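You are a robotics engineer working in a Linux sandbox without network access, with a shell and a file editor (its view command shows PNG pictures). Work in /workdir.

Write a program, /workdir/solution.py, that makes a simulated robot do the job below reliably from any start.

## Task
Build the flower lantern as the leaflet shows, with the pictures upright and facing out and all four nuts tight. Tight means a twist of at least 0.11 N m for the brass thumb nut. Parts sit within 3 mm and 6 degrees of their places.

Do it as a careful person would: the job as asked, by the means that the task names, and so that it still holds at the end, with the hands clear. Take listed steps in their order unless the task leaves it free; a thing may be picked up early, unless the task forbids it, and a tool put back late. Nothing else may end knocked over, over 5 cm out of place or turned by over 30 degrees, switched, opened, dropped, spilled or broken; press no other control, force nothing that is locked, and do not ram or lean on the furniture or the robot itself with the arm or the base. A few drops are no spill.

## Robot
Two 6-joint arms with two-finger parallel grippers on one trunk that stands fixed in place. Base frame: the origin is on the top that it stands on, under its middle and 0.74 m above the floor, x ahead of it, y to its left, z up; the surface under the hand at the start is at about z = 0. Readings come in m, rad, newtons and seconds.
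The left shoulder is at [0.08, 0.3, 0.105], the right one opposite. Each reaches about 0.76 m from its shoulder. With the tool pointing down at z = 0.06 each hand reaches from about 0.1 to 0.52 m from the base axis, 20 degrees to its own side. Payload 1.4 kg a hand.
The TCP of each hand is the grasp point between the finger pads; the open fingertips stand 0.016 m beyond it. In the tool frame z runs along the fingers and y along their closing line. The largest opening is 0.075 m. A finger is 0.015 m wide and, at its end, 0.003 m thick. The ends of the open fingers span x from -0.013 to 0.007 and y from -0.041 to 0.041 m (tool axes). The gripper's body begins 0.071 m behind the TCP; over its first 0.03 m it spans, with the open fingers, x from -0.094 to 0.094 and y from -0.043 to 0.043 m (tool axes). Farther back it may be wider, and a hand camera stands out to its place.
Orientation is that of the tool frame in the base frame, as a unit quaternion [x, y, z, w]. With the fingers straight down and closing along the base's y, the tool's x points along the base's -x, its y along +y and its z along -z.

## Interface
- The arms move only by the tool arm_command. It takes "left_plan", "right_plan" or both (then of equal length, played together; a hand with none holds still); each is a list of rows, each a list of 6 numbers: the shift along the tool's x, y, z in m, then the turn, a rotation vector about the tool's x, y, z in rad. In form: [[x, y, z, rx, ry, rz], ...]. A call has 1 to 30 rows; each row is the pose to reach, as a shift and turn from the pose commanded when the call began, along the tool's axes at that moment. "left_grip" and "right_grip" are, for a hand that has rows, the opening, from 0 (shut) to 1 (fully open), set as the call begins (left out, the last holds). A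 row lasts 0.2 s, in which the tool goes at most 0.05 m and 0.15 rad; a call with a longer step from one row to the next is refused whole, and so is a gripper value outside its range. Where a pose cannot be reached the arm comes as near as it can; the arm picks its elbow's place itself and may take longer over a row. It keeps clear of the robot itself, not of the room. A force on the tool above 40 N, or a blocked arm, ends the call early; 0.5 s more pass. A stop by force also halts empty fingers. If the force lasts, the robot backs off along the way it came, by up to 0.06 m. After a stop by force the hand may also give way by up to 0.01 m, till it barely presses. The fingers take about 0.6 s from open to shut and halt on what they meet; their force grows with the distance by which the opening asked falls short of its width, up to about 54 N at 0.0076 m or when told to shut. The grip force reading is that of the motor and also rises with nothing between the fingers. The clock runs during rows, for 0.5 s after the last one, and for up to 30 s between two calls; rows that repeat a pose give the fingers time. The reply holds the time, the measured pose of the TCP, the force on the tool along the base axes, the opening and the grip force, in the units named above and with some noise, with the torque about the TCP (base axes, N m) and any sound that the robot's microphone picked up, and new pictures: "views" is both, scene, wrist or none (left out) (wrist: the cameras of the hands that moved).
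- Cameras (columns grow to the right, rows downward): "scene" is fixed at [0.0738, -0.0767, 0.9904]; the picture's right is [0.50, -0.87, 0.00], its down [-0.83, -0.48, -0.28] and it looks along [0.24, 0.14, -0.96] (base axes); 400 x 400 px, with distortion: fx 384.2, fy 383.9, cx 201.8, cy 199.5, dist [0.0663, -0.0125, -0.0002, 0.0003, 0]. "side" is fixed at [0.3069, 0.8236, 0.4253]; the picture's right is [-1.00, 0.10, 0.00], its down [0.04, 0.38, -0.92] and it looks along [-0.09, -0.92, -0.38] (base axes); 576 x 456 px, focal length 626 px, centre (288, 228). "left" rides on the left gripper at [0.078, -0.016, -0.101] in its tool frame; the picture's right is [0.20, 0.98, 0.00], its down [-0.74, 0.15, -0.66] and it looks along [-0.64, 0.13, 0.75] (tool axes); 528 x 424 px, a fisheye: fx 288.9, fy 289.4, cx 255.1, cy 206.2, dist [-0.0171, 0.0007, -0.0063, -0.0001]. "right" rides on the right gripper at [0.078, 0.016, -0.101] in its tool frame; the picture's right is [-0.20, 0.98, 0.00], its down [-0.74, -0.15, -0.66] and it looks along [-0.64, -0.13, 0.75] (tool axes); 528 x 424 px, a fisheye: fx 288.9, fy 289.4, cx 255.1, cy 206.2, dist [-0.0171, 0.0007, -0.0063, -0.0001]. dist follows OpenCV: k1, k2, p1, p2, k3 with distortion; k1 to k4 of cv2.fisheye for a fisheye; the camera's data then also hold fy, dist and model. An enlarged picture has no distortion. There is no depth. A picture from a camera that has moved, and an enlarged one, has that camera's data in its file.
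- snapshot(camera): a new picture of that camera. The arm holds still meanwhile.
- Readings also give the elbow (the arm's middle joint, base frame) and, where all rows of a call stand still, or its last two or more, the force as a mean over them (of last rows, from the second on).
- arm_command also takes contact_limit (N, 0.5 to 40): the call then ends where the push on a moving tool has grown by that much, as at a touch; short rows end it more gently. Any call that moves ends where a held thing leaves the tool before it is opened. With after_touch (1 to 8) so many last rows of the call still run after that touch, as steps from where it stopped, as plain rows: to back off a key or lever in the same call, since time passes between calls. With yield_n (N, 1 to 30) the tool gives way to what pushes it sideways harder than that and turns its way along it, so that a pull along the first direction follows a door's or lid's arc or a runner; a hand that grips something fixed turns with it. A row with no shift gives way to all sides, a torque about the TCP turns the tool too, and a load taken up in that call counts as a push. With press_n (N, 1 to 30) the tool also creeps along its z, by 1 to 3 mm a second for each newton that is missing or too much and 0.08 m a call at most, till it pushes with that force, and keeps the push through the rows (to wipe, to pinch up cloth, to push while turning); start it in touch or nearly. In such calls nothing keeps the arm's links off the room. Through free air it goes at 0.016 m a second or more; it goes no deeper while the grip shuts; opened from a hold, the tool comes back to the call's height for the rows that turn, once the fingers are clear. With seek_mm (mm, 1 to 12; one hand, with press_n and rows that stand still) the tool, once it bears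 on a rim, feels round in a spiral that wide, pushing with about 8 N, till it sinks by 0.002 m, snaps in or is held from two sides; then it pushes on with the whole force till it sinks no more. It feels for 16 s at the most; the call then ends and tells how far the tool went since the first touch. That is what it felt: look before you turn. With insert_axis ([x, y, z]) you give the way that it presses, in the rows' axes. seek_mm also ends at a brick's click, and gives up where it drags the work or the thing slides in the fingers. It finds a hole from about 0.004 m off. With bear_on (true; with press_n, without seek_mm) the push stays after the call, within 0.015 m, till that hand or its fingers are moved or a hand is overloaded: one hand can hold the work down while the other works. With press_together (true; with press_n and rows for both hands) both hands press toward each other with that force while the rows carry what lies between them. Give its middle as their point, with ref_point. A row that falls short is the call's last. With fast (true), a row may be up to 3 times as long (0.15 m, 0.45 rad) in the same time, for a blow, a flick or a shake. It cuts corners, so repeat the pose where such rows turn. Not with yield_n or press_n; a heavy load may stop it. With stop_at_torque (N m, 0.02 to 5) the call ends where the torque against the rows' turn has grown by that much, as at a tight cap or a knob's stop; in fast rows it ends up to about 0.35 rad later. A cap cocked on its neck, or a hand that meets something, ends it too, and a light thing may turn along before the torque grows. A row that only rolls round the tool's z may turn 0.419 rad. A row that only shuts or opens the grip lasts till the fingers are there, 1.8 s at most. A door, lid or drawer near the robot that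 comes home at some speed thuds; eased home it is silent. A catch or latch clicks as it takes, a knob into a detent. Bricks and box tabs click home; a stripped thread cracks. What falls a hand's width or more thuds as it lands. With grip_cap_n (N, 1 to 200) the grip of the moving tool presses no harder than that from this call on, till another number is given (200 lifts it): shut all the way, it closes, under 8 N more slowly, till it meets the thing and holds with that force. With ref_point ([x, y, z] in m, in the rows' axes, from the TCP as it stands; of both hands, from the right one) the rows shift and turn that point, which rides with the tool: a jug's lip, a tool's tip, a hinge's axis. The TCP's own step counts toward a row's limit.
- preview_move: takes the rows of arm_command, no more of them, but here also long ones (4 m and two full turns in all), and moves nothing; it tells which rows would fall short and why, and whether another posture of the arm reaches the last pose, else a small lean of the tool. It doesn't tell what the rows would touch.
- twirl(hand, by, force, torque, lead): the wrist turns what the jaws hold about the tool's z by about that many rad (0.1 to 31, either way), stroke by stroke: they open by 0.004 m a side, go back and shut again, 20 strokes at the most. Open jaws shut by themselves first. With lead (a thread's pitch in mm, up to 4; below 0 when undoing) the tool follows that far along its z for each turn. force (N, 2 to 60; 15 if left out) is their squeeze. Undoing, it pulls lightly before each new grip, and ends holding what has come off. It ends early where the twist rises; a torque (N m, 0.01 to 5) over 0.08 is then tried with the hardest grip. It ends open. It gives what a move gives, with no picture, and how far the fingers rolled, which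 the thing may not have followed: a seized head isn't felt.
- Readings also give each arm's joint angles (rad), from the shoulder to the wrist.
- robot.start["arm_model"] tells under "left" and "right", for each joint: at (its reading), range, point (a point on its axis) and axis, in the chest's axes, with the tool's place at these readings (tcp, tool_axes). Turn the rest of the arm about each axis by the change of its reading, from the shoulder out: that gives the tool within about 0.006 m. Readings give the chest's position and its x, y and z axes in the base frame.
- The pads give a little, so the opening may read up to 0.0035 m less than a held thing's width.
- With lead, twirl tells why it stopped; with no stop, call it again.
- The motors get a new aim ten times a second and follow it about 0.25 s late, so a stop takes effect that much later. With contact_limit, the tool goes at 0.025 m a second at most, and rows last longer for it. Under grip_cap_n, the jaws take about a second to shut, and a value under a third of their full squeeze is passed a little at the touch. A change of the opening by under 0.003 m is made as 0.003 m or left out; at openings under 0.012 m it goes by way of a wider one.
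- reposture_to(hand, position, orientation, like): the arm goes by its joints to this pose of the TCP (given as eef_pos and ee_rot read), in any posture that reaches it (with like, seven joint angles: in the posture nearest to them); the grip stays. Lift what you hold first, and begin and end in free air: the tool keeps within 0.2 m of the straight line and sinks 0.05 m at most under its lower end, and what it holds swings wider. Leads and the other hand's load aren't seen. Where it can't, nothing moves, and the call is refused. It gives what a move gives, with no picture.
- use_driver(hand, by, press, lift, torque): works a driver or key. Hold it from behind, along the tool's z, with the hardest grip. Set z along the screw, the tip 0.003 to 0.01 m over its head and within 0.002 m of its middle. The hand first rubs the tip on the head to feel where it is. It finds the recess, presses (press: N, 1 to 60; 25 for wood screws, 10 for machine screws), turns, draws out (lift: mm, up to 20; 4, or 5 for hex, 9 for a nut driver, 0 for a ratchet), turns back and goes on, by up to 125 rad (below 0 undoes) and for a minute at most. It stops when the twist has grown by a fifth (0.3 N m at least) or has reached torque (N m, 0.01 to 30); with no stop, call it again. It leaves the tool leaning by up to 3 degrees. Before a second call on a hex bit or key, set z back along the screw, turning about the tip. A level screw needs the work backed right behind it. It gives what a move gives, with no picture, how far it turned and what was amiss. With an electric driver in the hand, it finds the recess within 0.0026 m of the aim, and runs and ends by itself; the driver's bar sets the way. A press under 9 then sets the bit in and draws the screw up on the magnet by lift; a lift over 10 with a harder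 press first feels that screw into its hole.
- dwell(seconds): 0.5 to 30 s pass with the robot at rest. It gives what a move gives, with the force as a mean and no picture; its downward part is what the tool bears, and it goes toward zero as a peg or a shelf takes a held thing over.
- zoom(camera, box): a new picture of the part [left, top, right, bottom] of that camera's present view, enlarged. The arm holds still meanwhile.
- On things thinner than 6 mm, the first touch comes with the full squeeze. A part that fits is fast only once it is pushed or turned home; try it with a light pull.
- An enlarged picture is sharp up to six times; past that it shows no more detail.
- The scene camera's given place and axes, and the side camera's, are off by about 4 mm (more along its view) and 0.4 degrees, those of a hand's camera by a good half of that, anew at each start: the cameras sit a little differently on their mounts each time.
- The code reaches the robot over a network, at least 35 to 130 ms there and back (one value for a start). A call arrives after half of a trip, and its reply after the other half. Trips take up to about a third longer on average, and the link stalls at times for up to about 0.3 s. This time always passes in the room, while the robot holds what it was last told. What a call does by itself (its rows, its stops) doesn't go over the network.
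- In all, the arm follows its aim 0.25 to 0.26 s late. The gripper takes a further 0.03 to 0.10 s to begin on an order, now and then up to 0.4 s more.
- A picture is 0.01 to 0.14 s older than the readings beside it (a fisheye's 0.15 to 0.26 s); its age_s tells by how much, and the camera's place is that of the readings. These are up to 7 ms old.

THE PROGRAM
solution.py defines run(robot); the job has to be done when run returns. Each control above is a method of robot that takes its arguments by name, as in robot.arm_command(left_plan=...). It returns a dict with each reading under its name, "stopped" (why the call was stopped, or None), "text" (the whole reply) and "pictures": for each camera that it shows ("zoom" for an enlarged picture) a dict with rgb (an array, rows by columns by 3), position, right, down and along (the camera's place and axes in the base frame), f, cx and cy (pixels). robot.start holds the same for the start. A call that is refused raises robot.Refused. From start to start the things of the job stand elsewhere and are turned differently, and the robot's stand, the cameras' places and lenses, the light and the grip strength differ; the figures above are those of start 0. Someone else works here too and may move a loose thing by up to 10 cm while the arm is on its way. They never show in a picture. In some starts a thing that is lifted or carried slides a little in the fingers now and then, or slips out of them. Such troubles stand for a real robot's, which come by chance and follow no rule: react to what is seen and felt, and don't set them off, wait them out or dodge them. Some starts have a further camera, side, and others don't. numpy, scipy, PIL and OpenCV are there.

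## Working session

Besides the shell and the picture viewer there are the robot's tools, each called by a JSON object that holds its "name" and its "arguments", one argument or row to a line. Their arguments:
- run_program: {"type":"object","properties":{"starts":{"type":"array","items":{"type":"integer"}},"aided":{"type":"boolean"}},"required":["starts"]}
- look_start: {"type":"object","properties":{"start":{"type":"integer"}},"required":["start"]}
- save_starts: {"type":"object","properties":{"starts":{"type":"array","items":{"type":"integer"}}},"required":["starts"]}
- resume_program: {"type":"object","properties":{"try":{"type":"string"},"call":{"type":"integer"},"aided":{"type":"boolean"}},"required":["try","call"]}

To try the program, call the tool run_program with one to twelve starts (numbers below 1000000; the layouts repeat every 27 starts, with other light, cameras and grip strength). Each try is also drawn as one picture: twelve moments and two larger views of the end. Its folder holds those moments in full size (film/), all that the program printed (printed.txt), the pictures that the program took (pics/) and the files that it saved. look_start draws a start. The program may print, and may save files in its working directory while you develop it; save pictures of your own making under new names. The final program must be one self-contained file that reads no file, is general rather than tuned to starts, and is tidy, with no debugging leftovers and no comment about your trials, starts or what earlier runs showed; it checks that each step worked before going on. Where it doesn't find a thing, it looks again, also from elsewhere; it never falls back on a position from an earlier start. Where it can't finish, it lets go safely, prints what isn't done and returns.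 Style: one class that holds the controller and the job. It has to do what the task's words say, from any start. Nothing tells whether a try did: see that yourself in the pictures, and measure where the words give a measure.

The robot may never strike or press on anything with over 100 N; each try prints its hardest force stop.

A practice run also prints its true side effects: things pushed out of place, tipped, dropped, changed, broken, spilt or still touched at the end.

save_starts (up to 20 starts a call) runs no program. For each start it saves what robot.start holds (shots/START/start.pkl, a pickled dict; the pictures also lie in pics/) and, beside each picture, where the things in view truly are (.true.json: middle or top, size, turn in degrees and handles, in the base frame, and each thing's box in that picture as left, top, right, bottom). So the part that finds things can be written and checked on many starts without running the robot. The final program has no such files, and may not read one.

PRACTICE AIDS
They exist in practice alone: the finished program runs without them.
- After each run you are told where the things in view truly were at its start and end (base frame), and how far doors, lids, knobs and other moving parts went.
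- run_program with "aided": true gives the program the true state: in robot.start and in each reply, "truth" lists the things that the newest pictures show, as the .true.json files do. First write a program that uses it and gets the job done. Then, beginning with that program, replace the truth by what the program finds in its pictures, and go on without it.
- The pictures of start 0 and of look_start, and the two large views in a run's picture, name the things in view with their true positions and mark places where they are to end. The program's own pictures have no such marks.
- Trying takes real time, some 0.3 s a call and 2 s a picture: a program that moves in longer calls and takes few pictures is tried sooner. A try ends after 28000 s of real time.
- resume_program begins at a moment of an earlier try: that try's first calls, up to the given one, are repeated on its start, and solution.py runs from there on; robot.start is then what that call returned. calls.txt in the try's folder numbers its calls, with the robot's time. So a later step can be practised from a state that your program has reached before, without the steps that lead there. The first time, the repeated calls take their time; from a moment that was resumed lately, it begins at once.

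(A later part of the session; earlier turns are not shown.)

{"name": "run_program", "arguments": {
  "starts": [186,187,188,164,157,172,175,176],
  "aided": true
}}

```text
start 186: the program ran to its end; ended at 1244 s after 951 calls; force stops 0; side effects: none; picture: runs/037_start186/film.png
truly, at the start (base frame, m): lantern base middle [0.382, -0.15, 0.077], turned -89.0 degrees; battery candle middle [0.375, -0.42, 0.04], turned -119.0 degrees; grooved corner post middle [0.284, -0.026, 0.06], turned -89.0 degrees; grooved corner post middle [0.348, -0.025, 0.06], turned -89.0 degrees; grooved corner post middle [0.412, -0.024, 0.06], turned -89.0 degrees; grooved corner post middle [0.476, -0.023, 0.06], turned -89.0 degrees; flower panel middle [0.284, 0.074, 0.056], turned -89.0 degrees; flower panel middle [0.348, 0.075, 0.056], turned -89.0 degrees; flower panel middle [0.412, 0.076, 0.056], turned -89.0 degrees; flower panel middle [0.476, 0.077, 0.056], turned -89.0 degrees; lantern top frame middle [0.445, -0.308, 0.022], turned -89.0 degrees; lantern roof middle [0.251, -0.425, 0.03], turned 174.0 degrees; brass thumb nut middle [0.478, -0.172, 0.016], turned 95.0 degrees; brass thumb nut middle [0.357, -0.24, 0.016], turned -65.0 degrees; brass thumb nut middle [0.276, -0.218, 0.016], turned -79.0 degrees; brass thumb nut middle [0.169, -0.365, 0.007], turned 168.0 degrees
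truly, at the end (base frame, m): lantern base middle [0.34, -0.123, 0.077], turned 107.0 degrees; battery candle middle [0.339, -0.123, 0.056], turned 140.0 degrees; grooved corner post middle [0.37, -0.066, 0.076], turned 16.0 degrees; grooved corner post middle [0.283, -0.093, 0.076], turned 107.0 degrees; grooved corner post middle [0.396, -0.152, 0.076], turned 110.0 degrees; grooved corner post middle [0.31, -0.18, 0.076], turned 107.0 degrees; flower panel middle [0.382, -0.109, 0.079], turned 107.0 degrees; flower panel middle [0.326, -0.08, 0.079], turned -162.0 degrees; flower panel middle [0.296, -0.137, 0.079], turned -72.0 degrees; lantern top frame middle [0.34, -0.123, 0.131], turned -72.0 degrees; lantern roof middle [0.34, -0.123, 0.148], turned -72.0 degrees; brass thumb nut middle [0.369, -0.066, 0.142], turned 121.0 degrees; brass thumb nut middle [0.396, -0.152, 0.142], turned -94.0 degrees; brass thumb nut middle [0.31, -0.179, 0.142], turned -46.0 degrees; brass thumb nut middle [0.283, -0.093, 0.142], turned 134.0 degrees; towel basket middle [0.335, 0.39, 0.035], turned -90.0 degrees
Trying again: the nut is not where it was
Trying again: no nut can be brought to its place
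The lantern is built.
1244 s

start 187: the program ran to its end; ended at 1228 s after 835 calls; force stops 0; side effects: none; picture: runs/037_start187/film.png
truly, at the start (base frame, m): lantern base middle [0.261, 0.105, 0.077], turned 24.0 degrees; battery candle middle [0.431, 0.046, 0.04], turned -110.0 degrees; grooved corner post middle [0.219, 0.225, 0.06], turned -90.0 degrees; grooved corner post middle [0.283, 0.225, 0.06], turned -90.0 degrees; grooved corner post middle [0.347, 0.225, 0.06], turned -90.0 degrees; grooved corner post middle [0.411, 0.225, 0.06], turned -90.0 degrees; flower panel middle [0.222, 0.325, 0.056], turned -90.0 degrees; flower panel middle [0.286, 0.325, 0.056], turned -90.0 degrees; flower panel middle [0.35, 0.325, 0.056], turned -90.0 degrees; flower panel middle [0.414, 0.325, 0.056], turned -90.0 degrees; lantern top frame middle [0.375, -0.06, 0.022], turned -90.0 degrees; lantern roof middle [0.141, -0.068, 0.025], turned 40.0 degrees; brass thumb nut middle [0.445, -0.144, 0.016], turned -14.0 degrees; brass thumb nut middle [0.447, 0.155, 0.016], turned -16.0 degrees; brass thumb nut middle [0.211, -0.01, 0.016], turned 90.0 degrees; brass thumb nut middle [0.178, -0.144, 0.016], turned -110.0 degrees
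truly, at the end (base frame, m): lantern base middle [0.29, 0.116, 0.077], turned -25.0 degrees; battery candle middle [0.289, 0.116, 0.056], turned -135.0 degrees; grooved corner post middle [0.23, 0.094, 0.076], turned 157.0 degrees; grooved corner post middle [0.311, 0.056, 0.076], turned 157.0 degrees; grooved corner post middle [0.269, 0.176, 0.076], turned 155.0 degrees; grooved corner post middle [0.35, 0.137, 0.076], turned 155.0 degrees; flower panel middle [0.192, 0.317, 0.019], turned -92.0 degrees; flower panel middle [0.25, 0.136, 0.079], turned -116.0 degrees; flower panel middle [0.33, 0.097, 0.079], turned 64.0 degrees; flower panel middle [0.309, 0.156, 0.079], turned 155.0 degrees; lantern top frame middle [0.29, 0.116, 0.131], turned -116.0 degrees; lantern roof middle [0.29, 0.116, 0.148], turned 65.0 degrees; brass thumb nut middle [0.312, 0.056, 0.142], turned -63.0 degrees; brass thumb nut middle [0.35, 0.137, 0.142], turned -19.0 degrees; brass thumb nut middle [0.268, 0.176, 0.142], turned 96.0 degrees; brass thumb nut middle [0.23, 0.094, 0.142], turned -115.0 degrees
Trying again: the left hand was stopped on its way
Trying again: the nut is not in the fingers
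The lantern is built.
1228 s

start 188: the program ran to its end; ended at 1209 s after 849 calls; force stops 0; side effects: none; picture: runs/037_start188/film.png
truly, at the start (base frame, m): lantern base middle [0.396, -0.252, 0.077], turned -2.0 degrees; battery candle middle [0.429, -0.504, 0.04], turned -2.0 degrees; grooved corner post middle [0.269, -0.125, 0.06], turned -90.0 degrees; grooved corner post middle [0.333, -0.125, 0.06], turned -90.0 degrees; grooved corner post middle [0.397, -0.125, 0.06], turned -90.0 degrees; grooved corner post middle [0.461, -0.125, 0.06], turned -90.0 degrees; flower panel middle [0.272, -0.025, 0.056], turned -90.0 degrees; flower panel middle [0.336, -0.025, 0.056], turned -90.0 degrees; flower panel middle [0.4, -0.025, 0.056], turned -90.0 degrees; flower panel middle [0.464, -0.025, 0.056], turned -90.0 degrees; lantern top frame middle [0.425, -0.41, 0.022], turned -90.0 degrees; lantern roof middle [0.257, -0.606, 0.021], turned 88.0 degrees; brass thumb nut middle [0.339, -0.462, 0.016], turned -159.0 degrees; brass thumb nut middle [0.304, -0.497, 0.016], turned -72.0 degrees; brass thumb nut middle [0.261, -0.36, 0.016], turned 90.0 degrees; brass thumb nut middle [0.189, -0.486, 0.007], turned 29.0 degrees
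truly, at the end (base frame, m): lantern base middle [0.372, -0.245, 0.077], turned 112.0 degrees; battery candle middle [0.371, -0.245, 0.056], turned 111.0 degrees; grooved corner post middle [0.431, -0.27, 0.076], turned 24.0 degrees; grooved corner post middle [0.397, -0.186, 0.076], turned 22.0 degrees; grooved corner post middle [0.347, -0.304, 0.076], turned 22.0 degrees; grooved corner post middle [0.314, -0.22, 0.076], turned 22.0 degrees; flower panel middle [0.33, -0.262, 0.079], turned -69.0 degrees; flower panel middle [0.389, -0.287, 0.079], turned 23.0 degrees; flower panel middle [0.413, -0.228, 0.079], turned 112.0 degrees; flower panel middle [0.355, -0.203, 0.079], turned -158.0 degrees; lantern top frame middle [0.372, -0.246, 0.131], turned -68.0 degrees; lantern roof middle [0.372, -0.246, 0.148], turned 112.0 degrees; brass thumb nut middle [0.431, -0.27, 0.142], turned 179.0 degrees; brass thumb nut middle [0.347, -0.304, 0.142], turned -90.0 degrees; brass thumb nut middle [0.397, -0.187, 0.142], turned 115.0 degrees; brass thumb nut middle [0.313, -0.22, 0.142], turned 106.0 degrees
Trying again: the nut lies otherwise than it seemed
The lantern is built.
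1209 s

start 164: the program ran to its end; ended at 1315 s after 913 calls; force stops 0; side effects: none; picture: runs/037_start164/film.png
truly, at the start (base frame, m): lantern base middle [0.365, 0.065, 0.077], turned -111.0 degrees; battery candle middle [0.393, -0.214, 0.04], turned -180.0 degrees; grooved corner post middle [0.269, 0.175, 0.06], turned -90.0 degrees; grooved corner post middle [0.333, 0.175, 0.06], turned -90.0 degrees; grooved corner post middle [0.397, 0.175, 0.06], turned -90.0 degrees; grooved corner post middle [0.461, 0.175, 0.06], turned -90.0 degrees; flower panel middle [0.272, 0.275, 0.056], turned -90.0 degrees; flower panel middle [0.336, 0.275, 0.056], turned -90.0 degrees; flower panel middle [0.4, 0.275, 0.056], turned -90.0 degrees; flower panel middle [0.464, 0.275, 0.056], turned -90.0 degrees; lantern top frame middle [0.425, -0.11, 0.022], turned -90.0 degrees; lantern roof middle [0.257, -0.167, 0.03], turned 145.0 degrees; brass thumb nut middle [0.313, -0.06, 0.016], turned 90.0 degrees; brass thumb nut middle [0.5, 0.012, 0.016], turned -56.0 degrees; brass thumb nut middle [0.261, -0.06, 0.016], turned 90.0 degrees; brass thumb nut middle [0.308, -0.289, 0.007], turned 154.0 degrees
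truly, at the end (base frame, m): lantern base middle [0.306, 0.066, 0.077], turned -56.0 degrees; battery candle middle [0.306, 0.066, 0.056], turned -114.0 degrees; grooved corner post middle [0.294, 0.003, 0.076], turned -56.0 degrees; grooved corner post middle [0.243, 0.078, 0.076], turned -56.0 degrees; grooved corner post middle [0.318, 0.129, 0.076], turned -57.0 degrees; grooved corner post middle [0.368, 0.055, 0.076], turned 37.0 degrees; flower panel middle [0.332, 0.029, 0.079], turned 35.0 degrees; flower panel middle [0.281, 0.104, 0.079], turned -145.0 degrees; flower panel middle [0.27, 0.04, 0.079], turned -55.0 degrees; flower panel middle [0.343, 0.091, 0.079], turned 124.0 degrees; lantern top frame middle [0.306, 0.066, 0.131], turned -56.0 degrees; lantern roof middle [0.306, 0.066, 0.148], turned 124.0 degrees; brass thumb nut middle [0.318, 0.129, 0.142], turned 43.0 degrees; brass thumb nut middle [0.368, 0.055, 0.142], turned -106.0 degrees; brass thumb nut middle [0.243, 0.078, 0.142], turned 15.0 degrees; brass thumb nut middle [0.294, 0.004, 0.142], turned -110.0 degrees
The lantern is built.
1315 s

start 157: the program ran to its end; ended at 1277 s after 922 calls; force stops 0; side effects: none; picture: runs/037_start157/film.png
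truly, at the start (base frame, m): lantern base middle [0.393, -0.142, 0.077], turned 24.0 degrees; battery candle middle [0.483, -0.414, 0.04], turned 131.0 degrees; grooved corner post middle [0.269, -0.025, 0.06], turned -90.0 degrees; grooved corner post middle [0.333, -0.025, 0.06], turned -90.0 degrees; grooved corner post middle [0.397, -0.025, 0.06], turned -90.0 degrees; grooved corner post middle [0.461, -0.025, 0.06], turned -90.0 degrees; flower panel middle [0.272, 0.075, 0.056], turned -90.0 degrees; flower panel middle [0.336, 0.075, 0.056], turned -90.0 degrees; flower panel middle [0.4, 0.075, 0.056], turned -90.0 degrees; flower panel middle [0.464, 0.075, 0.056], turned -90.0 degrees; lantern top frame middle [0.425, -0.31, 0.022], turned -90.0 degrees; lantern roof middle [0.239, -0.387, 0.03], turned 57.0 degrees; brass thumb nut middle [0.362, -0.41, 0.016], turned 132.0 degrees; brass thumb nut middle [0.328, -0.299, 0.016], turned 151.0 degrees; brass thumb nut middle [0.267, -0.216, 0.016], turned 169.0 degrees; brass thumb nut middle [0.296, -0.478, 0.008], turned 172.0 degrees
truly, at the end (base frame, m): lantern base middle [0.343, -0.15, 0.077], turned 126.0 degrees; battery candle middle [0.343, -0.149, 0.056], turned -130.0 degrees; grooved corner post middle [0.406, -0.159, 0.076], turned -55.0 degrees; grooved corner post middle [0.333, -0.213, 0.076], turned -54.0 degrees; grooved corner post middle [0.353, -0.087, 0.076], turned 36.0 degrees; grooved corner post middle [0.28, -0.139, 0.076], turned 36.0 degrees; flower panel middle [0.307, -0.176, 0.079], turned -55.0 degrees; flower panel middle [0.37, -0.186, 0.079], turned 36.0 degrees; flower panel middle [0.38, -0.123, 0.079], turned 126.0 degrees; flower panel middle [0.317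, -0.112, 0.079], turned -144.0 degrees; lantern top frame middle [0.344, -0.15, 0.131], turned -54.0 degrees; lantern roof middle [0.344, -0.15, 0.148], turned 125.0 degrees; brass thumb nut middle [0.354, -0.087, 0.142], turned 140.0 degrees; brass thumb nut middle [0.333, -0.212, 0.142], turned 149.0 degrees; brass thumb nut middle [0.281, -0.139, 0.142], turned -157.0 degrees; brass thumb nut middle [0.406, -0.16, 0.142], turned -165.0 degrees
Trying again: the nut is not where it was
The lantern is built.
1277 s

start 172: the program ran to its end; ended at 1213 s after 858 calls; force stops 0; side effects: none; picture: runs/037_start172/film.png
truly, at the start (base frame, m): lantern base middle [0.365, -0.25, 0.077], turned -90.0 degrees; battery candle middle [0.379, -0.523, 0.04], turned 61.0 degrees; grooved corner post middle [0.269, -0.125, 0.06], turned -90.0 degrees; grooved corner post middle [0.333, -0.125, 0.06], turned -90.0 degrees; grooved corner post middle [0.397, -0.125, 0.06], turned -90.0 degrees; grooved corner post middle [0.461, -0.125, 0.06], turned -90.0 degrees; flower panel middle [0.272, -0.025, 0.056], turned -90.0 degrees; flower panel middle [0.336, -0.025, 0.056], turned -90.0 degrees; flower panel middle [0.4, -0.025, 0.056], turned -90.0 degrees; flower panel middle [0.464, -0.025, 0.056], turned -90.0 degrees; lantern top frame middle [0.46, -0.406, 0.022], turned 79.0 degrees; lantern roof middle [0.284, -0.474, 0.03], turned -177.0 degrees; brass thumb nut middle [0.472, -0.276, 0.016], turned 97.0 degrees; brass thumb nut middle [0.33, -0.398, 0.016], turned -172.0 degrees; brass thumb nut middle [0.274, -0.362, 0.016], turned 144.0 degrees; brass thumb nut middle [0.193, -0.534, 0.007], turned 62.0 degrees
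truly, at the end (base frame, m): lantern base middle [0.332, -0.235, 0.077], turned 34.0 degrees; battery candle middle [0.331, -0.234, 0.056], turned -165.0 degrees; grooved corner post middle [0.395, -0.246, 0.076], turned 34.0 degrees; grooved corner post middle [0.344, -0.172, 0.076], turned 34.0 degrees; grooved corner post middle [0.27, -0.222, 0.076], turned 35.0 degrees; grooved corner post middle [0.32, -0.298, 0.076], turned 34.0 degrees; flower panel middle [0.295, -0.26, 0.079], turned -57.0 degrees; flower panel middle [0.357, -0.272, 0.079], turned 35.0 degrees; flower panel middle [0.369, -0.209, 0.079], turned 125.0 degrees; flower panel middle [0.306, -0.197, 0.079], turned -146.0 degrees; lantern top frame middle [0.333, -0.235, 0.131], turned 124.0 degrees; lantern roof middle [0.332, -0.235, 0.148], turned -145.0 degrees; brass thumb nut middle [0.32, -0.297, 0.142], turned 59.0 degrees; brass thumb nut middle [0.344, -0.172, 0.142], turned 158.0 degrees; brass thumb nut middle [0.269, -0.223, 0.142], turned -178.0 degrees; brass thumb nut middle [0.394, -0.247, 0.142], turned 178.0 degrees
Trying again: the candle is not where it was
The lantern is built.
1213 s

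start 175: the program ran to its end; ended at 1277 s after 916 calls; force stops 0; side effects: none; picture: runs/037_start175/film.png
truly, at the start (base frame, m): lantern base middle [0.42, -0.239, 0.077], turned -108.0 degrees; battery candle middle [0.435, -0.522, 0.04], turned -90.0 degrees; grooved corner post middle [0.269, -0.125, 0.06], turned -90.0 degrees; grooved corner post middle [0.333, -0.125, 0.06], turned -90.0 degrees; grooved corner post middle [0.397, -0.125, 0.06], turned -90.0 degrees; grooved corner post middle [0.461, -0.125, 0.06], turned -90.0 degrees; flower panel middle [0.272, -0.025, 0.056], turned -90.0 degrees; flower panel middle [0.336, -0.025, 0.056], turned -90.0 degrees; flower panel middle [0.4, -0.025, 0.056], turned -90.0 degrees; flower panel middle [0.464, -0.025, 0.056], turned -90.0 degrees; lantern top frame middle [0.448, -0.412, 0.022], turned -71.0 degrees; lantern roof middle [0.262, -0.586, 0.026], turned 113.0 degrees; brass thumb nut middle [0.307, -0.281, 0.016], turned -71.0 degrees; brass thumb nut middle [0.488, -0.523, 0.016], turned -136.0 degrees; brass thumb nut middle [0.288, -0.335, 0.016], turned 127.0 degrees; brass thumb nut middle [0.147, -0.426, 0.007], turned -121.0 degrees
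truly, at the end (base frame, m): lantern base middle [0.373, -0.219, 0.077], turned 60.0 degrees; battery candle middle [0.373, -0.219, 0.056], turned 133.0 degrees; grooved corner post middle [0.435, -0.202, 0.076], turned 59.0 degrees; grooved corner post middle [0.357, -0.157, 0.076], turned 60.0 degrees; grooved corner post middle [0.389, -0.281, 0.076], turned 60.0 degrees; grooved corner post middle [0.311, -0.234, 0.076], turned 60.0 degrees; flower panel middle [0.35, -0.258, 0.079], turned -31.0 degrees; flower panel middle [0.411, -0.241, 0.079], turned 60.0 degrees; flower panel middle [0.334, -0.196, 0.079], turned -120.0 degrees; flower panel middle [0.396, -0.18, 0.079], turned 150.0 degrees; lantern top frame middle [0.372, -0.219, 0.131], turned -120.0 degrees; lantern roof middle [0.373, -0.219, 0.148], turned 150.0 degrees; brass thumb nut middle [0.389, -0.28, 0.142], turned -150.0 degrees; brass thumb nut middle [0.435, -0.203, 0.142], turned -133.0 degrees; brass thumb nut middle [0.357, -0.157, 0.142], turned 111.0 degrees; brass thumb nut middle [0.312, -0.235, 0.142], turned -52.0 degrees
Trying again: the nut is not where it was
Trying again: the nut is not where it was
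Trying again: the nut is not where it was
Trying again: the nut is not where it was
Trying again: the nut is not where it was
Trying again: the roof lies otherwise than it seemed
The lantern is built.
1278 s

start 176: the program ran to its end; ended at 1317 s after 927 calls; force stops 0; side effects: none; picture: runs/037_start176/film.png
truly, at the start (base frame, m): lantern base middle [0.445, -0.243, 0.077], turned -85.0 degrees; battery candle middle [0.375, -0.507, 0.04], turned 6.0 degrees; grooved corner post middle [0.281, -0.124, 0.06], turned -91.0 degrees; grooved corner post middle [0.345, -0.125, 0.06], turned -91.0 degrees; grooved corner post middle [0.409, -0.126, 0.06], turned -91.0 degrees; grooved corner post middle [0.473, -0.127, 0.06], turned -91.0 degrees; flower panel middle [0.285, -0.024, 0.056], turned -91.0 degrees; flower panel middle [0.349, -0.025, 0.056], turned -91.0 degrees; flower panel middle [0.413, -0.026, 0.056], turned -91.0 degrees; flower panel middle [0.477, -0.027, 0.056], turned -91.0 degrees; lantern top frame middle [0.432, -0.411, 0.022], turned -91.0 degrees; lantern roof middle [0.283, -0.532, 0.03], turned 5.0 degrees; brass thumb nut middle [0.328, -0.216, 0.016], turned 43.0 degrees; brass thumb nut middle [0.32, -0.411, 0.016], turned 89.0 degrees; brass thumb nut middle [0.269, -0.358, 0.016], turned 89.0 degrees; brass thumb nut middle [0.189, -0.492, 0.007], turned -26.0 degrees
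truly, at the end (base frame, m): lantern base middle [0.366, -0.276, 0.077], turned 11.0 degrees; battery candle middle [0.365, -0.276, 0.056], turned 93.0 degrees; grooved corner post middle [0.419, -0.311, 0.076], turned 11.0 degrees; grooved corner post middle [0.33, -0.329, 0.076], turned 13.0 degrees; grooved corner post middle [0.402, -0.223, 0.076], turned 10.0 degrees; grooved corner post middle [0.314, -0.239, 0.076], turned 11.0 degrees; flower panel middle [0.322, -0.284, 0.079], turned -80.0 degrees; flower panel middle [0.374, -0.32, 0.079], turned 11.0 degrees; flower panel middle [0.41, -0.268, 0.079], turned 101.0 degrees; flower panel middle [0.358, -0.232, 0.079], turned -169.0 degrees; lantern top frame middle [0.366, -0.275, 0.131], turned 10.0 degrees; lantern roof middle [0.366, -0.276, 0.148], turned 101.0 degrees; brass thumb nut middle [0.402, -0.223, 0.142], turned -6.0 degrees; brass thumb nut middle [0.419, -0.312, 0.142], turned 64.0 degrees; brass thumb nut middle [0.331, -0.328, 0.142], turned 99.0 degrees; brass thumb nut middle [0.314, -0.24, 0.142], turned 42.0 degrees
Trying again: the frame is not in the fingers
Trying again: the nut is not where it was
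The lantern is built.
1317 s
```

```bash
cd /workdir/runs/037_start187; grep -n "==\|TROUBLE\|FOUND\|SEATED\|STOPPED\|SURVEYED\|RELOCATED" log.txt | cut -c1-200 | head -80
```

```text
14:[28 42s 57r] FOUND base[ 258  101    9]t0 T[-2.9 -4.  -0.6] tilt 0.1/0
17:[28 42s 59r] FOUND post[ 280  221    9]t0 T[-3.  -3.9 -0. ] tilt 0.0/0
20:[28 42s 61r] FOUND post[ 344  221    9]t0 T[-3.  -3.8 -0. ] tilt 0.0/0
23:[28 42s 62r] FOUND post[ 408  221    9]t0 T[-3.2 -3.7 -0.1] tilt 0.0/0
26:[28 42s 64r] FOUND post[ 216  221    9]t0 T[-2.9 -3.9 -0. ] tilt 0.0/0
39:[28 42s 77r] FOUND panel[ 344  321    9]t0 T[-3.6 -3.9  0.4] tilt 3.1/3
52:[28 42s 82r] FOUND panel[ 408  321    9]t0 T[-3.7 -3.9  0.4] tilt 3.0/3
63:[28 42s 88r] FOUND panel[ 216  322    9]t0 T[-3.4 -3.1  0.7] tilt 3.1/3
76:[28 42s 98r] FOUND panel[ 280  321    9]t0 T[-3.4 -4.   0.4] tilt 3.1/3
78:[28 42s 103r] FOUND frame[372 -64  18]t0 T[-3.1 -4.2 -0.1] tilt 0.1/0
80:[28 42s 109r] FOUND candle[ 428   42    9]t0 T[-3.5 -3.5 -0.5] tilt 0.0/0
82:[28 42s 114r] FOUND roof[140 -72   5]t8 T[-3.6 -4.3 -0.3] tilt 7.6/8
84:[28 42s 118r] FOUND nut[208 -14   9]t0 T[-3.2 -3.9  0. ] tilt 0.0/0
87:[28 42s 123r] FOUND nut[ 444  151    9]t0 T[-3.3 -3.8 -0.1] tilt 0.0/0
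91:[28 42s 126r] FOUND nut[ 175 -147    9]t0 T[-3.2 -3.5 -0. ] tilt 0.0/0
96:[28 42s 130r] FOUND nut[ 441 -147    9]t0 T[-4.4 -2.7  0. ] tilt 0.0/0
97:[28 42s 130r] SURVEYED lost: []
99:[28 42s 131r] == INSTALL candle left at [ 427.54   42.45    9.04] lean 20 cost 0.8
110:[31 66s 149r] RELOCATED True candle[ 428   42    9]t0 T[-3.  -4.  -0.2] tilt 0.1/0
151:[52 90s 191r]    SEATED candle [-0.45  0.58  0.47]mm [-0.82 -0.94  0.2 ]deg
153:[52 90s 191r] == INSTALL post left at [ 216.1   221.12    8.99] lean 20 cost 1.4
158:[55 93s 196r] RELOCATED True post[ 216  221    9]t0 T[-3.  -3.8 -0.1] tilt 0.1/0
196:[84 125s 285r]    SEATED post [-0.56  0.13  0.62]mm [-0.8  -0.06  0.2 ]deg
198:[84 125s 285r] == INSTALL post left at [ 280.    221.05    8.98] lean 25 cost 1.4
203:[87 129s 291r] RELOCATED True post[ 280  221    9]t0 T[-3.4 -4.   0.1] tilt 0.0/0
279:[129 174s 393r]    SEATED post [ 0.39  0.15  0.8 ]mm [-0.75 -0.05  0.16]deg
281:[129 174s 393r] == INSTALL post left at [ 344.02  221.19    8.96] lean 20 cost 1.2
286:[132 178s 398r] RELOCATED True post[ 344  221    9]t0 T[-3.  -4.  -0.1] tilt 0.0/0
347:[157 207s 481r]    SEATED post [-0.09  0.26  0.65]mm [-0.61 -0.05 -0.44]deg
349:[157 207s 481r] == INSTALL post left at [ 407.77  221.27    8.92] lean 25 cost 1.3
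354:[160 211s 486r] RELOCATED True post[ 408  221    9]t0 T[-3.4 -4.   0.1] tilt 0.0/0
412:[187 241s 556r]    SEATED post [ 0.23  0.1   0.71]mm [-0.64 -0.02  0.15]deg
414:[187 241s 556r] == INSTALL panel left at [ 216.04  321.85    9.26] lean 20 cost 1.8
422:[190 248s 562r] RELOCATED True panel[ 216  321    9]t0 T[-3.7 -4.3  0.8] tilt 3.0/5
427:[200 260s 585r] STOPPED arm_command stopped in row 4 (left hand): the held thing left the tool; the commanded pose is now the measured one
429:[202 262s 588r] TROUBLE the left hand was stopped on its way advance:1934 install:1630 insert:1597 travel:714
451:[235 314s 657r] SURVEYED lost: ['panel']
453:[235 314s 657r] == INSTALL panel left at [ 280.01  321.07    8.98] lean 20 cost 1.6
461:[238 319s 663r] RELOCATED True panel[ 280  321    9]t0 T[-3.6 -3.7  0.5] tilt 3.1/5
495:[262 350s 745r]    SEATED panel [-0.12  0.    0.09]mm [ 0.04 -0.46 -0.24]deg
517:[293 402s 820r] SURVEYED lost: ['panel']
519:[293 402s 820r] == INSTALL panel left at [ 343.89  321.1     8.97] lean 20 cost 1.5
527:[296 408s 827r] RELOCATED True panel[ 344  321    9]t0 T[-3.9 -3.7  0.3] tilt 3.4/5
577:[333 457s 978r]    SEATED panel [-0.12  0.    0.18]mm [ 0.03 -0.54 -0.37]deg
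592:[352 484s 1030r] SURVEYED lost: []
594:[352 484s 1031r] == STEER panel left at [ 216.57   83.13   31.02] lean 15 cost 3.1 turn -50 [ 34.09   9.37]
605:[375 511s 1119r] == INSTALL panel left at [ 407.83  321.13    8.99] lean 20 cost 1.3
613:[378 518s 1127r] RELOCATED True panel[ 408  321    9]t0 T[-4.5 -3.9  0.4] tilt 3.0/6
654:[408 554s 1208r]    SEATED panel [ 0.56  0.18  1.09]mm [-0.47  0.44  0.87]deg
656:[408 554s 1208r] == INSTALL frame left at [371.91 -64.18  17.87] lean 5 cost 0.9
659:[411 558s 1213r] RELOCATED True frame[372 -64  18]t0 T[-3.  -4.2 -0.1] tilt 0.1/0
681:[436 582s 1255r]    SEATED frame [-0.26  0.01 -0.18]mm [-0.05  0.07 -0.35]deg
683:[436 582s 1256r] == INSTALL nut left at [ 174.76 -147.46    8.99] lean 10 cost 2.0
695:[439 587s 1262r] RELOCATED True nut[ 175 -148    9]t0 T[-3.1 -4.1  0.1] tilt 0.0/0
700:[448 598s 1287r] TROUBLE the nut is not in the fingers advance:1934 install:1627 lift:1452 check_hold:1366
711:[457 610s 1307r] FOUND nut[ 131 -137   14]t180 T[-39.9   5.1  -9. ] tilt 180.0/46
712:[457 610s 1307r] SURVEYED lost: []
714:[457 610s 1308r] == SET_ASIDE nut left at [ 131.11 -136.91   13.99] lean -133 cost 3.5
726:[460 614s 1313r] RELOCATED True nut[ 131 -137   14]t180 T[-39.9   5.2  -8.9] tilt 180.0/46
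736:[474 633s 1339r] == INSTALL nut left at [207.78 -13.89   9.04] lean 10 cost 2.1
748:[477 638s 1345r] RELOCATED True nut[208 -14   9]t0 T[-3.1 -4.   0.1] tilt 0.0/0
773:[496 657s 1395r]    SEATED nut [-0.28 -0.16  5.38]mm [-0.14 -0.53 -0.1 ]deg
822:[542 760s 1714r] == SET_ASIDE nut left at [290.4  -69.64  18.1 ] lean 58 cost 1.5
834:[546 770s 1725r] RELOCATED True nut[293 -71  18]t90 T[-2.9 -3.5  1.1] tilt 90.0/90
847:[560 789s 1755r] == INSTALL nut left at [ 322.47 -172.5     9.  ] lean 20 cost 2.7
859:[563 792s 1760r] RELOCATED True nut[ 322 -172    9]t0 T[-3.  -3.6  0.1] tilt 0.0/0
884:[583 810s 1799r]    SEATED nut [-0.28  0.26  5.32]mm [ 0.11 -0.49  0.09]deg
938:[641 926s 2061r] == INSTALL nut left at [ 440.6  -146.74    9.  ] lean 30 cost 3.3
950:[644 930s 2066r] RELOCATED True nut[ 442 -148    9]t0 T[-3.2 -3.9  0.1] tilt 0.0/0
992:[673 958s 2122r]    SEATED nut [ 0.01  0.15  4.98]mm [-0.17 -0.27 -0.01]deg
1044:[725 1064s 2369r] == INSTALL nut left at [ 443.72  151.17    8.91] lean 10 cost 2.5
1056:[728 1069s 2376r] RELOCATED True nut[ 444  151    9]t0 T[-3.1 -3.8  0.1] tilt 0.0/0
1081:[750 1090s 2419r]    SEATED nut [-0.36 -0.04  5.27]mm [-0.35 -0.36 -0.09]deg
1136:[811 1198s 2699r] == INSTALL roof left at [140.15 -72.35   4.52] lean 10 cost 0.6
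1142:[814 1203s 2705r] RELOCATED True roof[139 -73   4]t7 T[-3.2 -4.6 -0.6] tilt 7.4/8
1166:[834 1223s 2740r]    SEATED roof [-0.    0.18 -0.19]mm [-0.05  0.32 -0.07]deg
```

View /workdir/runs/037_start187/film.png

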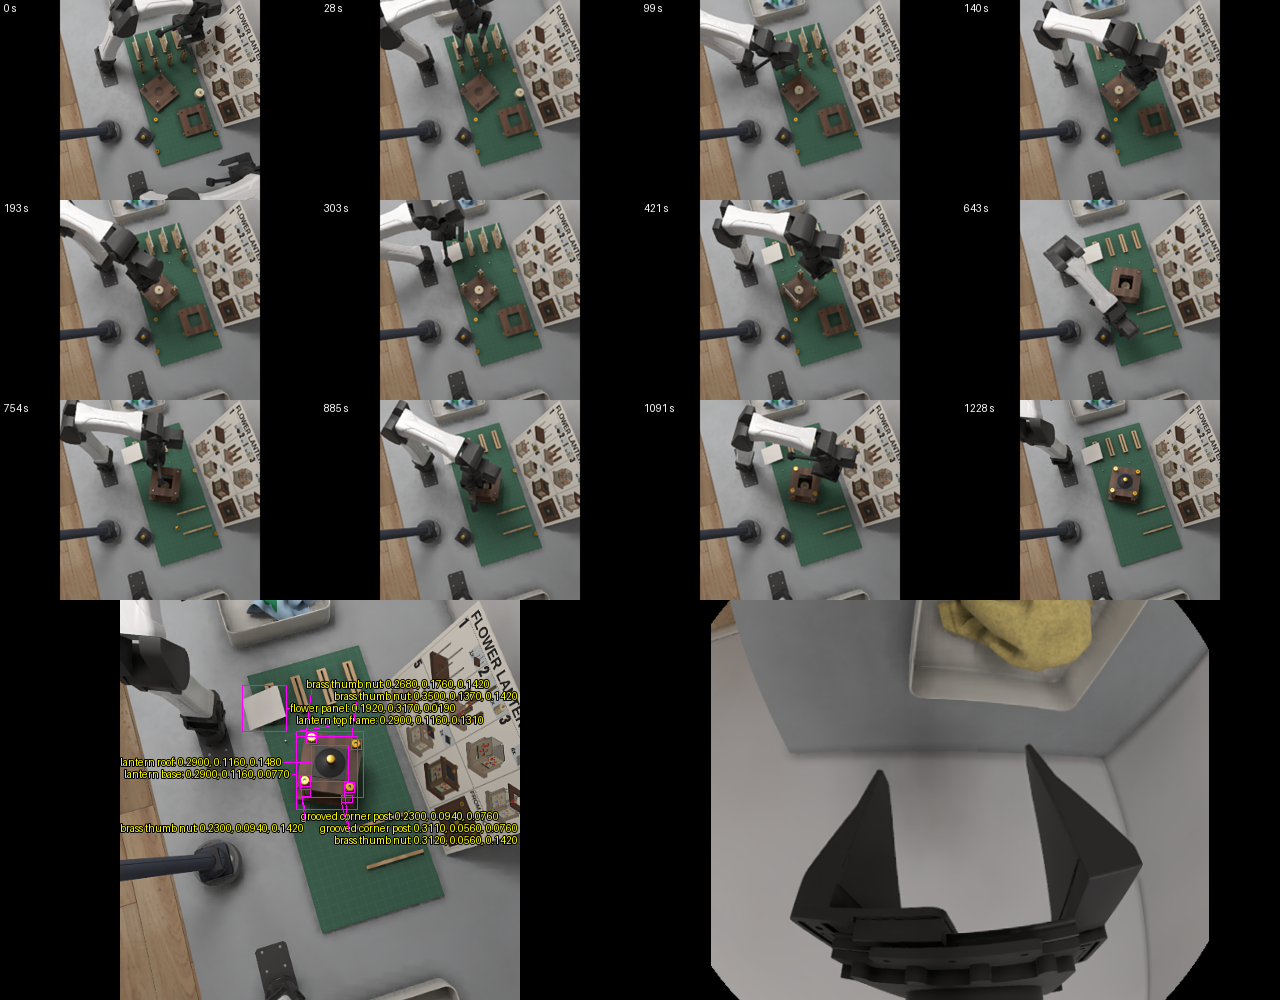

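```bash
cd /workdir/runs; grep -l "left the tool" */log.txt | while read f; do echo "## $f"; grep -B12 -A3 "left the tool" $f | grep "==\|left the tool\|TROUBLE" | cut -c1-170; done; echo; grep -H "TROUBLE.*not in the fingers" */log.txt | cut -c1-170; ls -d 0[23][0-9]_* | tr '\n' ' '
```

```text
## 027_start130/log.txt
[576 716s 1399r] STOPPED arm_command stopped in row 9 (right hand): the held thing left the tool; the commanded pose is now the measured one
[576 716s 1399r]    TEXT stopped in row 9 (right hand): the held thing left the tool; the commanded pose is now the measured one
[576 716s 1399r] TROUBLE a nut has left the fingers advance:1779 fasten:1760 screw:1560
[583 730s 1421r] STOPPED arm_command stopped in row 9 (right hand): the held thing left the tool; the commanded pose is now the measured one
[583 730s 1421r]    TEXT stopped in row 9 (right hand): the held thing left the tool; the commanded pose is now the measured one
[583 730s 1421r] TROUBLE a nut has left the fingers advance:1779 fasten:1760 screw:1560
[590 744s 1441r] STOPPED arm_command stopped in row 8 (right hand): the held thing left the tool; the commanded pose is now the measured one
[590 744s 1441r]    TEXT stopped in row 8 (right hand): the held thing left the tool; the commanded pose is now the measured one
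[590 744s 1441r] TROUBLE a nut has left the fingers advance:1779 fasten:1760 screw:1560
[776 1054s 2016r] STOPPED arm_command stopped in row 12 (right hand): the held thing left the tool; the commanded pose is now the measured one
[776 1054s 2016r]    TEXT stopped in row 12 (right hand): the held thing left the tool; the commanded pose is now the measured one
[776 1054s 2016r] TROUBLE a nut has left the fingers advance:1779 fasten:1760 screw:1560
[857 1231s 2358r] STOPPED arm_command stopped in row 10 (right hand): the held thing left the tool; the commanded pose is now the measured one
[857 1231s 2358r]    TEXT stopped in row 10 (right hand): the held thing left the tool; the commanded pose is now the measured one
[857 1231s 2358r] TROUBLE a nut has left the fingers advance:1779 fasten:1760 screw:1560
[864 1246s 2378r] STOPPED arm_command stopped in row 8 (right hand): the held thing left the tool; the commanded pose is now the measured one
[864 1246s 2378r]    TEXT stopped in row 8 (right hand): the held thing left the tool; the commanded pose is now the measured one
[864 1246s 2378r] TROUBLE a nut has left the fingers advance:1779 fasten:1760 screw:1560
## 030_start141/log.txt
[916 1165s 2581r] == INSTALL roof left at [ 227.07 -133.      8.99] lean 15 cost 0.8
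[927 1178s 2603r] STOPPED arm_command stopped in row 7 (left hand): the held thing left the tool; the commanded pose is now the measured one
[927 1178s 2603r]    TEXT stopped in row 7 (left hand): the held thing left the tool; the commanded pose is now the measured one
[927 1178s 2603r] TROUBLE the left hand was stopped on its way advance:1841 install:1539 insert:1510 travel:672
## 030_start145/log.txt
[941 1278s 3077r] STOPPED arm_command stopped in row 8 (right hand): the held thing left the tool; the commanded pose is now the measured one
[941 1278s 3077r]    TEXT stopped in row 8 (right hand): the held thing left the tool; the commanded pose is now the measured one
## 030_start148/log.txt
[738 1010s 2257r] STOPPED arm_command stopped in row 8 (right hand): the held thing left the tool; the commanded pose is now the measured one
[738 1010s 2257r]    TEXT stopped in row 8 (right hand): the held thing left the tool; the commanded pose is now the measured one
## 030_start149/log.txt
[606 779s 1770r] STOPPED arm_command stopped in row 12 (right hand): the held thing left the tool; the commanded pose is now the measured one
[606 779s 1770r]    TEXT stopped in row 12 (right hand): the held thing left the tool; the commanded pose is now the measured one
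## 034_start163/log.txt
[842 1118s 3056r] STOPPED arm_command stopped in row 7 (right hand): the held thing left the tool; the commanded pose is now the measured one
[842 1118s 3056r]    TEXT stopped in row 7 (right hand): the held thing left the tool; the commanded pose is now the measured one
## 035_start171/log.txt
[311 367s 890r] == STEER panel right at [ 434.69 -228.6    31.03] lean 15 cost 1.7 turn -140 [-17.69  13.68]
[333 395s 983r] STOPPED arm_command stopped in row 2 (right hand): the held thing left the tool; the commanded pose is now the measured one
[333 395s 983r]    TEXT stopped in row 2 (right hand): the held thing left the tool; the commanded pose is now the measured one
## 035_start174/log.txt
[45 70s 132r] STOPPED arm_command stopped in row 3 (left hand): the held thing left the tool; the commanded pose is now the measured one
[45 70s 132r]    TEXT stopped in row 3 (left hand): the held thing left the tool; the commanded pose is now the measured one
[46 71s 134r] TROUBLE the candle is not in the fingers advance:1903 install:1596 lift:1423 check_hold:1338
## 037_start176/log.txt
[427 560s 1292r] == INSTALL frame right at [ 430.99 -413.27   17.23] lean 10 cost 1.0
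[438 573s 1311r] STOPPED arm_command stopped in row 3 (right hand): the held thing left the tool; the commanded pose is now the measured one
[438 573s 1311r]    TEXT stopped in row 3 (right hand): the held thing left the tool; the commanded pose is now the measured one
[439 574s 1312r] TROUBLE the frame is not in the fingers advance:1934 install:1627 lift:1452 check_hold:1366
## 037_start187/log.txt
[200 260s 585r] STOPPED arm_command stopped in row 4 (left hand): the held thing left the tool; the commanded pose is now the measured one
[200 260s 585r]    TEXT stopped in row 4 (left hand): the held thing left the tool; the commanded pose is now the measured one
[202 262s 588r] TROUBLE the left hand was stopped on its way advance:1934 install:1630 insert:1597 travel:714

027_start128/log.txt:[547 646s 1354r] TROUBLE the nut is not in the fingers advance:1784 set_aside:1396 take:1326 check_hold:1264
027_start128/log.txt:[576 689s 1392r] TROUBLE the nut is not in the fingers advance:1784 set_aside:1396 take:1326 check_hold:1264
027_start128/log.txt:[605 731s 1431r] TROUBLE the nut is not in the fingers advance:1784 set_aside:1396 take:1326 check_hold:1264
027_start128/log.txt:[634 774s 1471r] TROUBLE the nut is not in the fingers advance:1784 set_aside:1396 take:1326 check_hold:1264
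027_start128/log.txt:[675 835s 1536r] TROUBLE the nut is not in the fingers advance:1784 set_aside:1396 take:1326 check_hold:1264
027_start128/log.txt:[704 878s 1578r] TROUBLE the nut is not in the fingers advance:1784 set_aside:1396 take:1326 check_hold:1264
027_start128/log.txt:[733 910s 1612r] TROUBLE the nut is not in the fingers advance:1784 set_aside:1396 take:1326 check_hold:1264
027_start128/log.txt:[762 938s 1643r] TROUBLE the nut is not in the fingers advance:1784 set_aside:1396 take:1326 check_hold:1264
027_start128/log.txt:[970 1255s 2235r] TROUBLE the nut is not in the fingers advance:1784 set_aside:1396 take:1326 check_hold:1264
027_start128/log.txt:[999 1316s 2292r] TROUBLE the nut is not in the fingers advance:1784 set_aside:1396 take:1326 check_hold:1264
027_start128/log.txt:[1041 1376s 2357r] TROUBLE the nut is not in the fingers advance:1784 set_aside:1396 take:1326 check_hold:1264
027_start128/log.txt:[1070 1409s 2389r] TROUBLE the nut is not in the fingers advance:1784 set_aside:1396 take:1326 check_hold:1264
027_start128/log.txt:[1171 1546s 2558r] TROUBLE the nut is not in the fingers advance:1794 install:1501 take:1326 check_hold:1264
027_start130/log.txt:[1153 1678s 3225r] TROUBLE the roof is not in the fingers advance:1794 install:1501 take:1326 check_hold:1264
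027_start130/log.txt:[1182 1716s 3259r] TROUBLE the roof is not in the fingers advance:1794 install:1501 take:1326 check_hold:1264
027_start130/log.txt:[1211 1756s 3294r] TROUBLE the roof is not in the fingers advance:1794 install:1501 take:1326 check_hold:1264
027_start130/log.txt:[1444 2043s 3812r] TROUBLE the roof is not in the fingers advance:1794 install:1501 take:1326 check_hold:1264
027_start130/log.txt:[1473 2076s 3886r] TROUBLE the roof is not in the fingers advance:1794 install:1501 take:1326 check_hold:1264
035_start174/log.txt:[46 71s 134r] TROUBLE the candle is not in the fingers advance:1903 install:1596 lift:1423 check_hold:1338
036_start167/log.txt:[562 715s 1668r] TROUBLE the nut is not in the fingers advance:1934 install:1627 lift:1452 check_hold:1366
037_start176/log.txt:[439 574s 1312r] TROUBLE the frame is not in the fingers advance:1934 install:1627 lift:1452 check_hold:1366
037_start187/log.txt:[448 598s 1287r] TROUBLE the nut is not in the fingers advance:1934 install:1627 lift:1452 check_hold:1366
020_start8 021_start8 022_start8 023_start10 023_start18 023_start3 023_start8 024_start10 024_start18 024_start2 024_start20 024_start22 024_start8 025_start28 025_start32 025_start36 025_start37 025_start40 025_start43 025_start46 025_start47 025_start49 025_start51 025_start52 025_start53 026_start55 026_start59 026_start63 026_start67 026_start70 026_start74 026_start76 026_start79 027_start108 027_start110 027_start116 027_start118 027_start128 027_start130 028_start128 029_start128 030_start136 030_start141 030_start145 030_start148 030_start149 030_start155 031_start141 031_start149 032_start162 032_start170 032_start184 033_start162 033_start170 033_start184 034_start145 034_start149 034_start163 034_start168 034_start170 034_start189 035_start165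 035_start166 035_start167 035_start169 035_start171 035_start173 035_start174 035_start178 036_start167 036_start171 036_start173 036_start179 036_start180 036_start181 036_start183 036_start185 037_start157 037_start164 037_start172 037_start175 037_start176 037_start186 037_start187 037_start188 
```

```bash
cd /workdir/runs/037_start187; sed -n 414,452p log.txt | cut -c1-220; sed -n 188,204p calls.txt | cut -c1-200; sed -n 695,735p log.txt | cut -c1-200
```

```text
[187 241s 556r] == INSTALL panel left at [ 216.04  321.85    9.26] lean 20 cost 1.8
[190 248s 562r]    grid left [ 0.04 -0.03 -0.03]mm [-0.13  0.08 -0.07]deg 1.0 sd [ 0.37  0.36  0.35]
[190 248s 562r]    fit panel loose [ 1.68 -1.21 -0.06]mm [-0.13  0.02 -0.06]deg share 0.49 384
[190 248s 562r]    fit panel loose [-0.5  -1.25  0.  ]mm [ 0.02 -0.01 -0.47]deg share 0.42 322
[190 248s 562r]    fit panel loose [-0.27 -1.25  0.07]mm [-0.15 -0.05 -0.09]deg share 0.87 384
[190 248s 562r]    fit panel loose [-0.34 -1.26  0.04]mm [ 0.01  0.03 -0.25]deg share 0.4 318
[190 248s 562r]    fit panel loose [-2.53 -1.2   0.23]mm [-0.13  0.05  0.01]deg share 0.53 382
[190 248s 562r]    fit panel loose [-0.2  -1.25  0.04]mm [ 0.01  0.05 -0.01]deg share 0.46 322
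[190 248s 562r] RELOCATED True panel[ 216  321    9]t0 T[-3.7 -4.3  0.8] tilt 3.0/5
[198 256s 575r]    grid left [ 0.28  0.33 -0.24]mm [ 0.01  0.02  0.09]deg 1.0 sd [ 0.23  0.19  0.21]
[198 256s 576r]    fit panel loose [ 0.3  -0.03 -0.22]mm [ 0.08 -0.2   0.16]deg share 0.89 150
[198 256s 576r] TOOK panel opening 0.0022 [ 0.43 -0.3  -0.53]mm [ 0.13 -0.1  -0.22]deg
[198 256s 576r]    GRIPPED T[-2.6 -4.4 -0.4] tilt 0.1/0
[200 260s 585r] STOPPED arm_command stopped in row 4 (left hand): the held thing left the tool; the commanded pose is now the measured one
[200 260s 585r]    TEXT stopped in row 4 (left hand): the held thing left the tool; the commanded pose is now the measured one
[202 262s 588r] TROUBLE the left hand was stopped on its way advance:1934 install:1630 insert:1597 travel:714
[204 265s 590r] STATE saved {'arm_command': 374, 'snapshot': 2, 'zoom': 82, 'reposture_to': 2} cpu 56
[208 272s 597r]    grid left [-1.32 -0.64 -0.62]mm [ 0.15 -0.5  -0.04]deg 1.0 sd [ 0.16  0.2   0.18]
[208 272s 598r] explored left 1
[211 276s 603r]    grid left [ 0.57  0.25 -0.24]mm [-0.01  0.1   0.14]deg 1.0 sd [ 0.27  0.33  0.26]
[211 276s 603r] explored left 2
[214 280s 609r]    grid left [-0.23 -0.26  0.14]mm [ 0.04 -0.08 -0.16]deg 0.98 sd [ 0.41  0.31  0.34]
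[214 280s 610r] explored left 3
[217 284s 616r]    grid left [-0.41 -0.27 -0.31]mm [-0.07  0.08  0.07]deg 0.98 sd [ 0.27  0.31  0.28]
[217 284s 616r] explored left 4
[220 290s 623r]    grid left [ 0.48 -0.42 -0.21]mm [ 0.1  -0.02  0.24]deg 0.98 sd [ 0.3   0.29  0.34]
[220 290s 623r] explored left 5
[223 294s 629r]    grid left [-0.13 -0.03  0.01]mm [-0.04  0.04 -0.11]deg 0.99 sd [ 0.31  0.27  0.33]
[223 294s 630r] explored left 6
[226 299s 636r]    grid left [ 0.77 -0.53 -0.15]mm [ 0.09 -0.02  0.15]deg 0.98 sd [ 0.3   0.28  0.31]
[226 299s 636r] explored left 7
[229 303s 642r]    grid left [-0.16 -0.51 -0.32]mm [ 0.05  0.06 -0.07]deg 1.0 sd [ 0.27  0.37  0.32]
[229 303s 643r] explored left 8
[232 308s 649r]    grid left [ 0.07  0.15 -0.2 ]mm [ 0.01 -0.03  0.13]deg 1.0 sd [ 0.35  0.27  0.27]
[232 308s 649r] explored left 9
[235 314s 656r]    grid left [-0.11 -0.22  0.2 ]mm [-0.02  0.04 -0.02]deg 1.0 sd [ 0.24  0.2   0.17]
[235 314s 657r] explored left 10
[235 314s 657r] SURVEYED lost: ['panel']
[235 314s 657r] STATE saved {'arm_command': 406, 'snapshot': 2, 'zoom': 97, 'reposture_to': 2} cpu 73
188 247.5 s arm_command
189 247.8 s zoom
190 247.9 s zoom
191 249.9 s arm_command
192 251.5 s arm_command
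193 252.3 s arm_command
194 253.1 s arm_command
195 253.9 s arm_command
196 256.2 s arm_command
197 256.5 s zoom
198 256.7 s zoom
199 258.1 s arm_command
200 259.8 s arm_command
201 260.6 s reposture_to
202 262.2 s arm_command
203 263.4 s arm_command
204 265.4 s arm_command
[439 587s 1262r] RELOCATED True nut[ 175 -148    9]t0 T[-3.1 -4.1  0.1] tilt 0.0/0
[447 596s 1282r]    grid left [ 0.71 -0.05 -0.07]mm [-0.   -0.04  0.11]deg 0.98 sd [ 0.22  0.21  0.25]
[447 596s 1283r]    fit nut loose [-0.16 -0.02  0.06]mm [ 0.02 -0.12 -0.  ]deg share 0.86 100
[447 596s 1283r] TOOK nut opening 0.016 [ 0.41 -0.02 -0.08]mm [-0.02 -0.19  0.  ]deg
[447 596s 1283r]    GRIPPED T[-3.3 -4.1  0.2] tilt 0.1/0
[448 598s 1287r] TROUBLE the nut is not in the fingers advance:1934 install:1627 lift:1452 check_hold:1366
[450 601s 1295r] STATE saved {'arm_command': 879, 'snapshot': 2, 'zoom': 197, 'reposture_to': 2} cpu 126
[454 607s 1301r]    grid left [-0.06 -0.48 -0.08]mm [ 0.07 -0.04 -0.04]deg 1.0 sd [ 0.13  0.15  0.17]
[454 607s 1302r] explored left 1
[457 610s 1306r]    grid left [-0.07 -0.    0.2 ]mm [-0.01  0.04  0.04]deg 1.0 sd [ 0.29  0.32  0.22]
[457 610s 1306r] explored left 2
[457 610s 1306r]    fit nut lost [ 0.84 -0.31 -0.05]mm [ 0.  0. -0.]deg share 0.59 165
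[457 610s 1306r]    fit nut lost [ 1.11 -2.91 -0.01]mm [ 0.  0. -0.]deg share 0.76 214
[457 610s 1307r]    fit nut lost [-0.87 -1.25  0.  ]mm [ 0.   -0.    9.52]deg share 0.42 151
[457 610s 1307r]    fit nut lost [-0.36 -0.18 -0.03]mm [-0.   -0.   -7.41]deg share 0.44 175
[457 610s 1307r]    fit nut lost [ 2.31  0.61 -0.01]mm [-0.    0.   -4.39]deg share 0.43 210
[457 610s 1307r] FOUND nut[ 131 -137   14]t180 T[-39.9   5.1  -9. ] tilt 180.0/46
[457 610s 1307r] SURVEYED lost: []
[457 610s 1307r] STATE saved {'arm_command': 886, 'snapshot': 2, 'zoom': 200, 'reposture_to': 2} cpu 129
[457 610s 1308r] == SET_ASIDE nut left at [ 131.11 -136.91   13.99] lean -133 cost 3.5
[460 614s 1313r]    grid left [-0.02 -0.15  0.05]mm [-0.12 -0.07 -0.02]deg 1.0 sd [ 0.2   0.18  0.13]
[460 614s 1313r]    fit nut loose [ 0.09 -0.28 -0.03]mm [-0. -0.  0.]deg share 0.41 61
[460 614s 1313r]    fit nut loose [-0.02  0.15  0.07]mm [-0.01 -0.    0.  ]deg share 0.94 80
[460 614s 1313r]    fit nut loose [-1.02 10.03 -0.06]mm [ 0.   -0.    5.76]deg share 0.56 41
[460 614s 1313r]    fit nut loose [ 0.82 11.37 -0.06]mm [-0.    0.    9.94]deg share 0.44 36
[460 614s 1313r]    fit nut loose [-0.05  6.33 -0.05]mm [-0.   -0.    4.13]deg share 0.39 44
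[460 614s 1313r]    fit nut loose [ 0.55 10.71 -0.07]mm [ 0.  -0.  10.3]deg share 0.45 40
[460 614s 1313r]    fit nut loose [-1.05 11.12 -0.06]mm [ 0.   -0.    4.13]deg share 0.45 20
[460 614s 1313r]    fit nut loose [-0.41 10.83 -0.08]mm [ 0.   -0.    1.69]deg share 0.33 24
[460 614s 1313r]    fit nut loose [-0.44  5.47 -0.02]mm [ 0.    0.    2.17]deg share 0.38 56
[460 614s 1313r]    fit nut loose [-2.04  6.31 -0.02]mm [  0.     0.    31.86]deg share 0.44 63
[460 614s 1313r] RELOCATED True nut[ 131 -137   14]t180 T[-39.9   5.2  -8.9] tilt 180.0/46
[467 621s 1320r]    grid left [-0.12 -0.37  0.05]mm [-0.06 -0.01  0.09]deg 1.0 sd [ 0.39  0.32  0.17]
[467 621s 1320r]    fit nut loose [ 0.  0.  0.]mm [ 0.  0.  0.]deg share 0.0 0
[467 621s 1320r] TOOK nut opening 0.0167 [ 0.49 -0.   -0.13]mm [ 0.   -0.11 -0.  ]deg
[467 621s 1320r]    GRIPPED T[-3.2 -3.8  0.1] tilt 179.9/180
[471 628s 1331r]    grid left [-0.13 -0.37 -0.  ]mm [-0.32 -0.32 -0.03]deg 1.0 sd [ 0.14  0.14  0.04]
[471 628s 1331r]    fit nut held [-0.07 -0.1  -0.09]mm [-0.01  0.01  0.  ]deg share 0.87 146
[471 628s 1331r]    fit nut held [-0.06 -0.08 -0.35]mm [ 0.03 -0.05  0.  ]deg share 0.86 146
[471 628s 1331r]    HELD [ 0.07 -0.05  0.33]mm [ 0.01  0.01  0.  ]deg T[-2.8 -4.5  0.3] tilt 101.4/101
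[474 633s 1337r] STATE saved {'arm_command': 909, 'snapshot': 2, 'zoom': 204, 'reposture_to': 2} cpu 131
```

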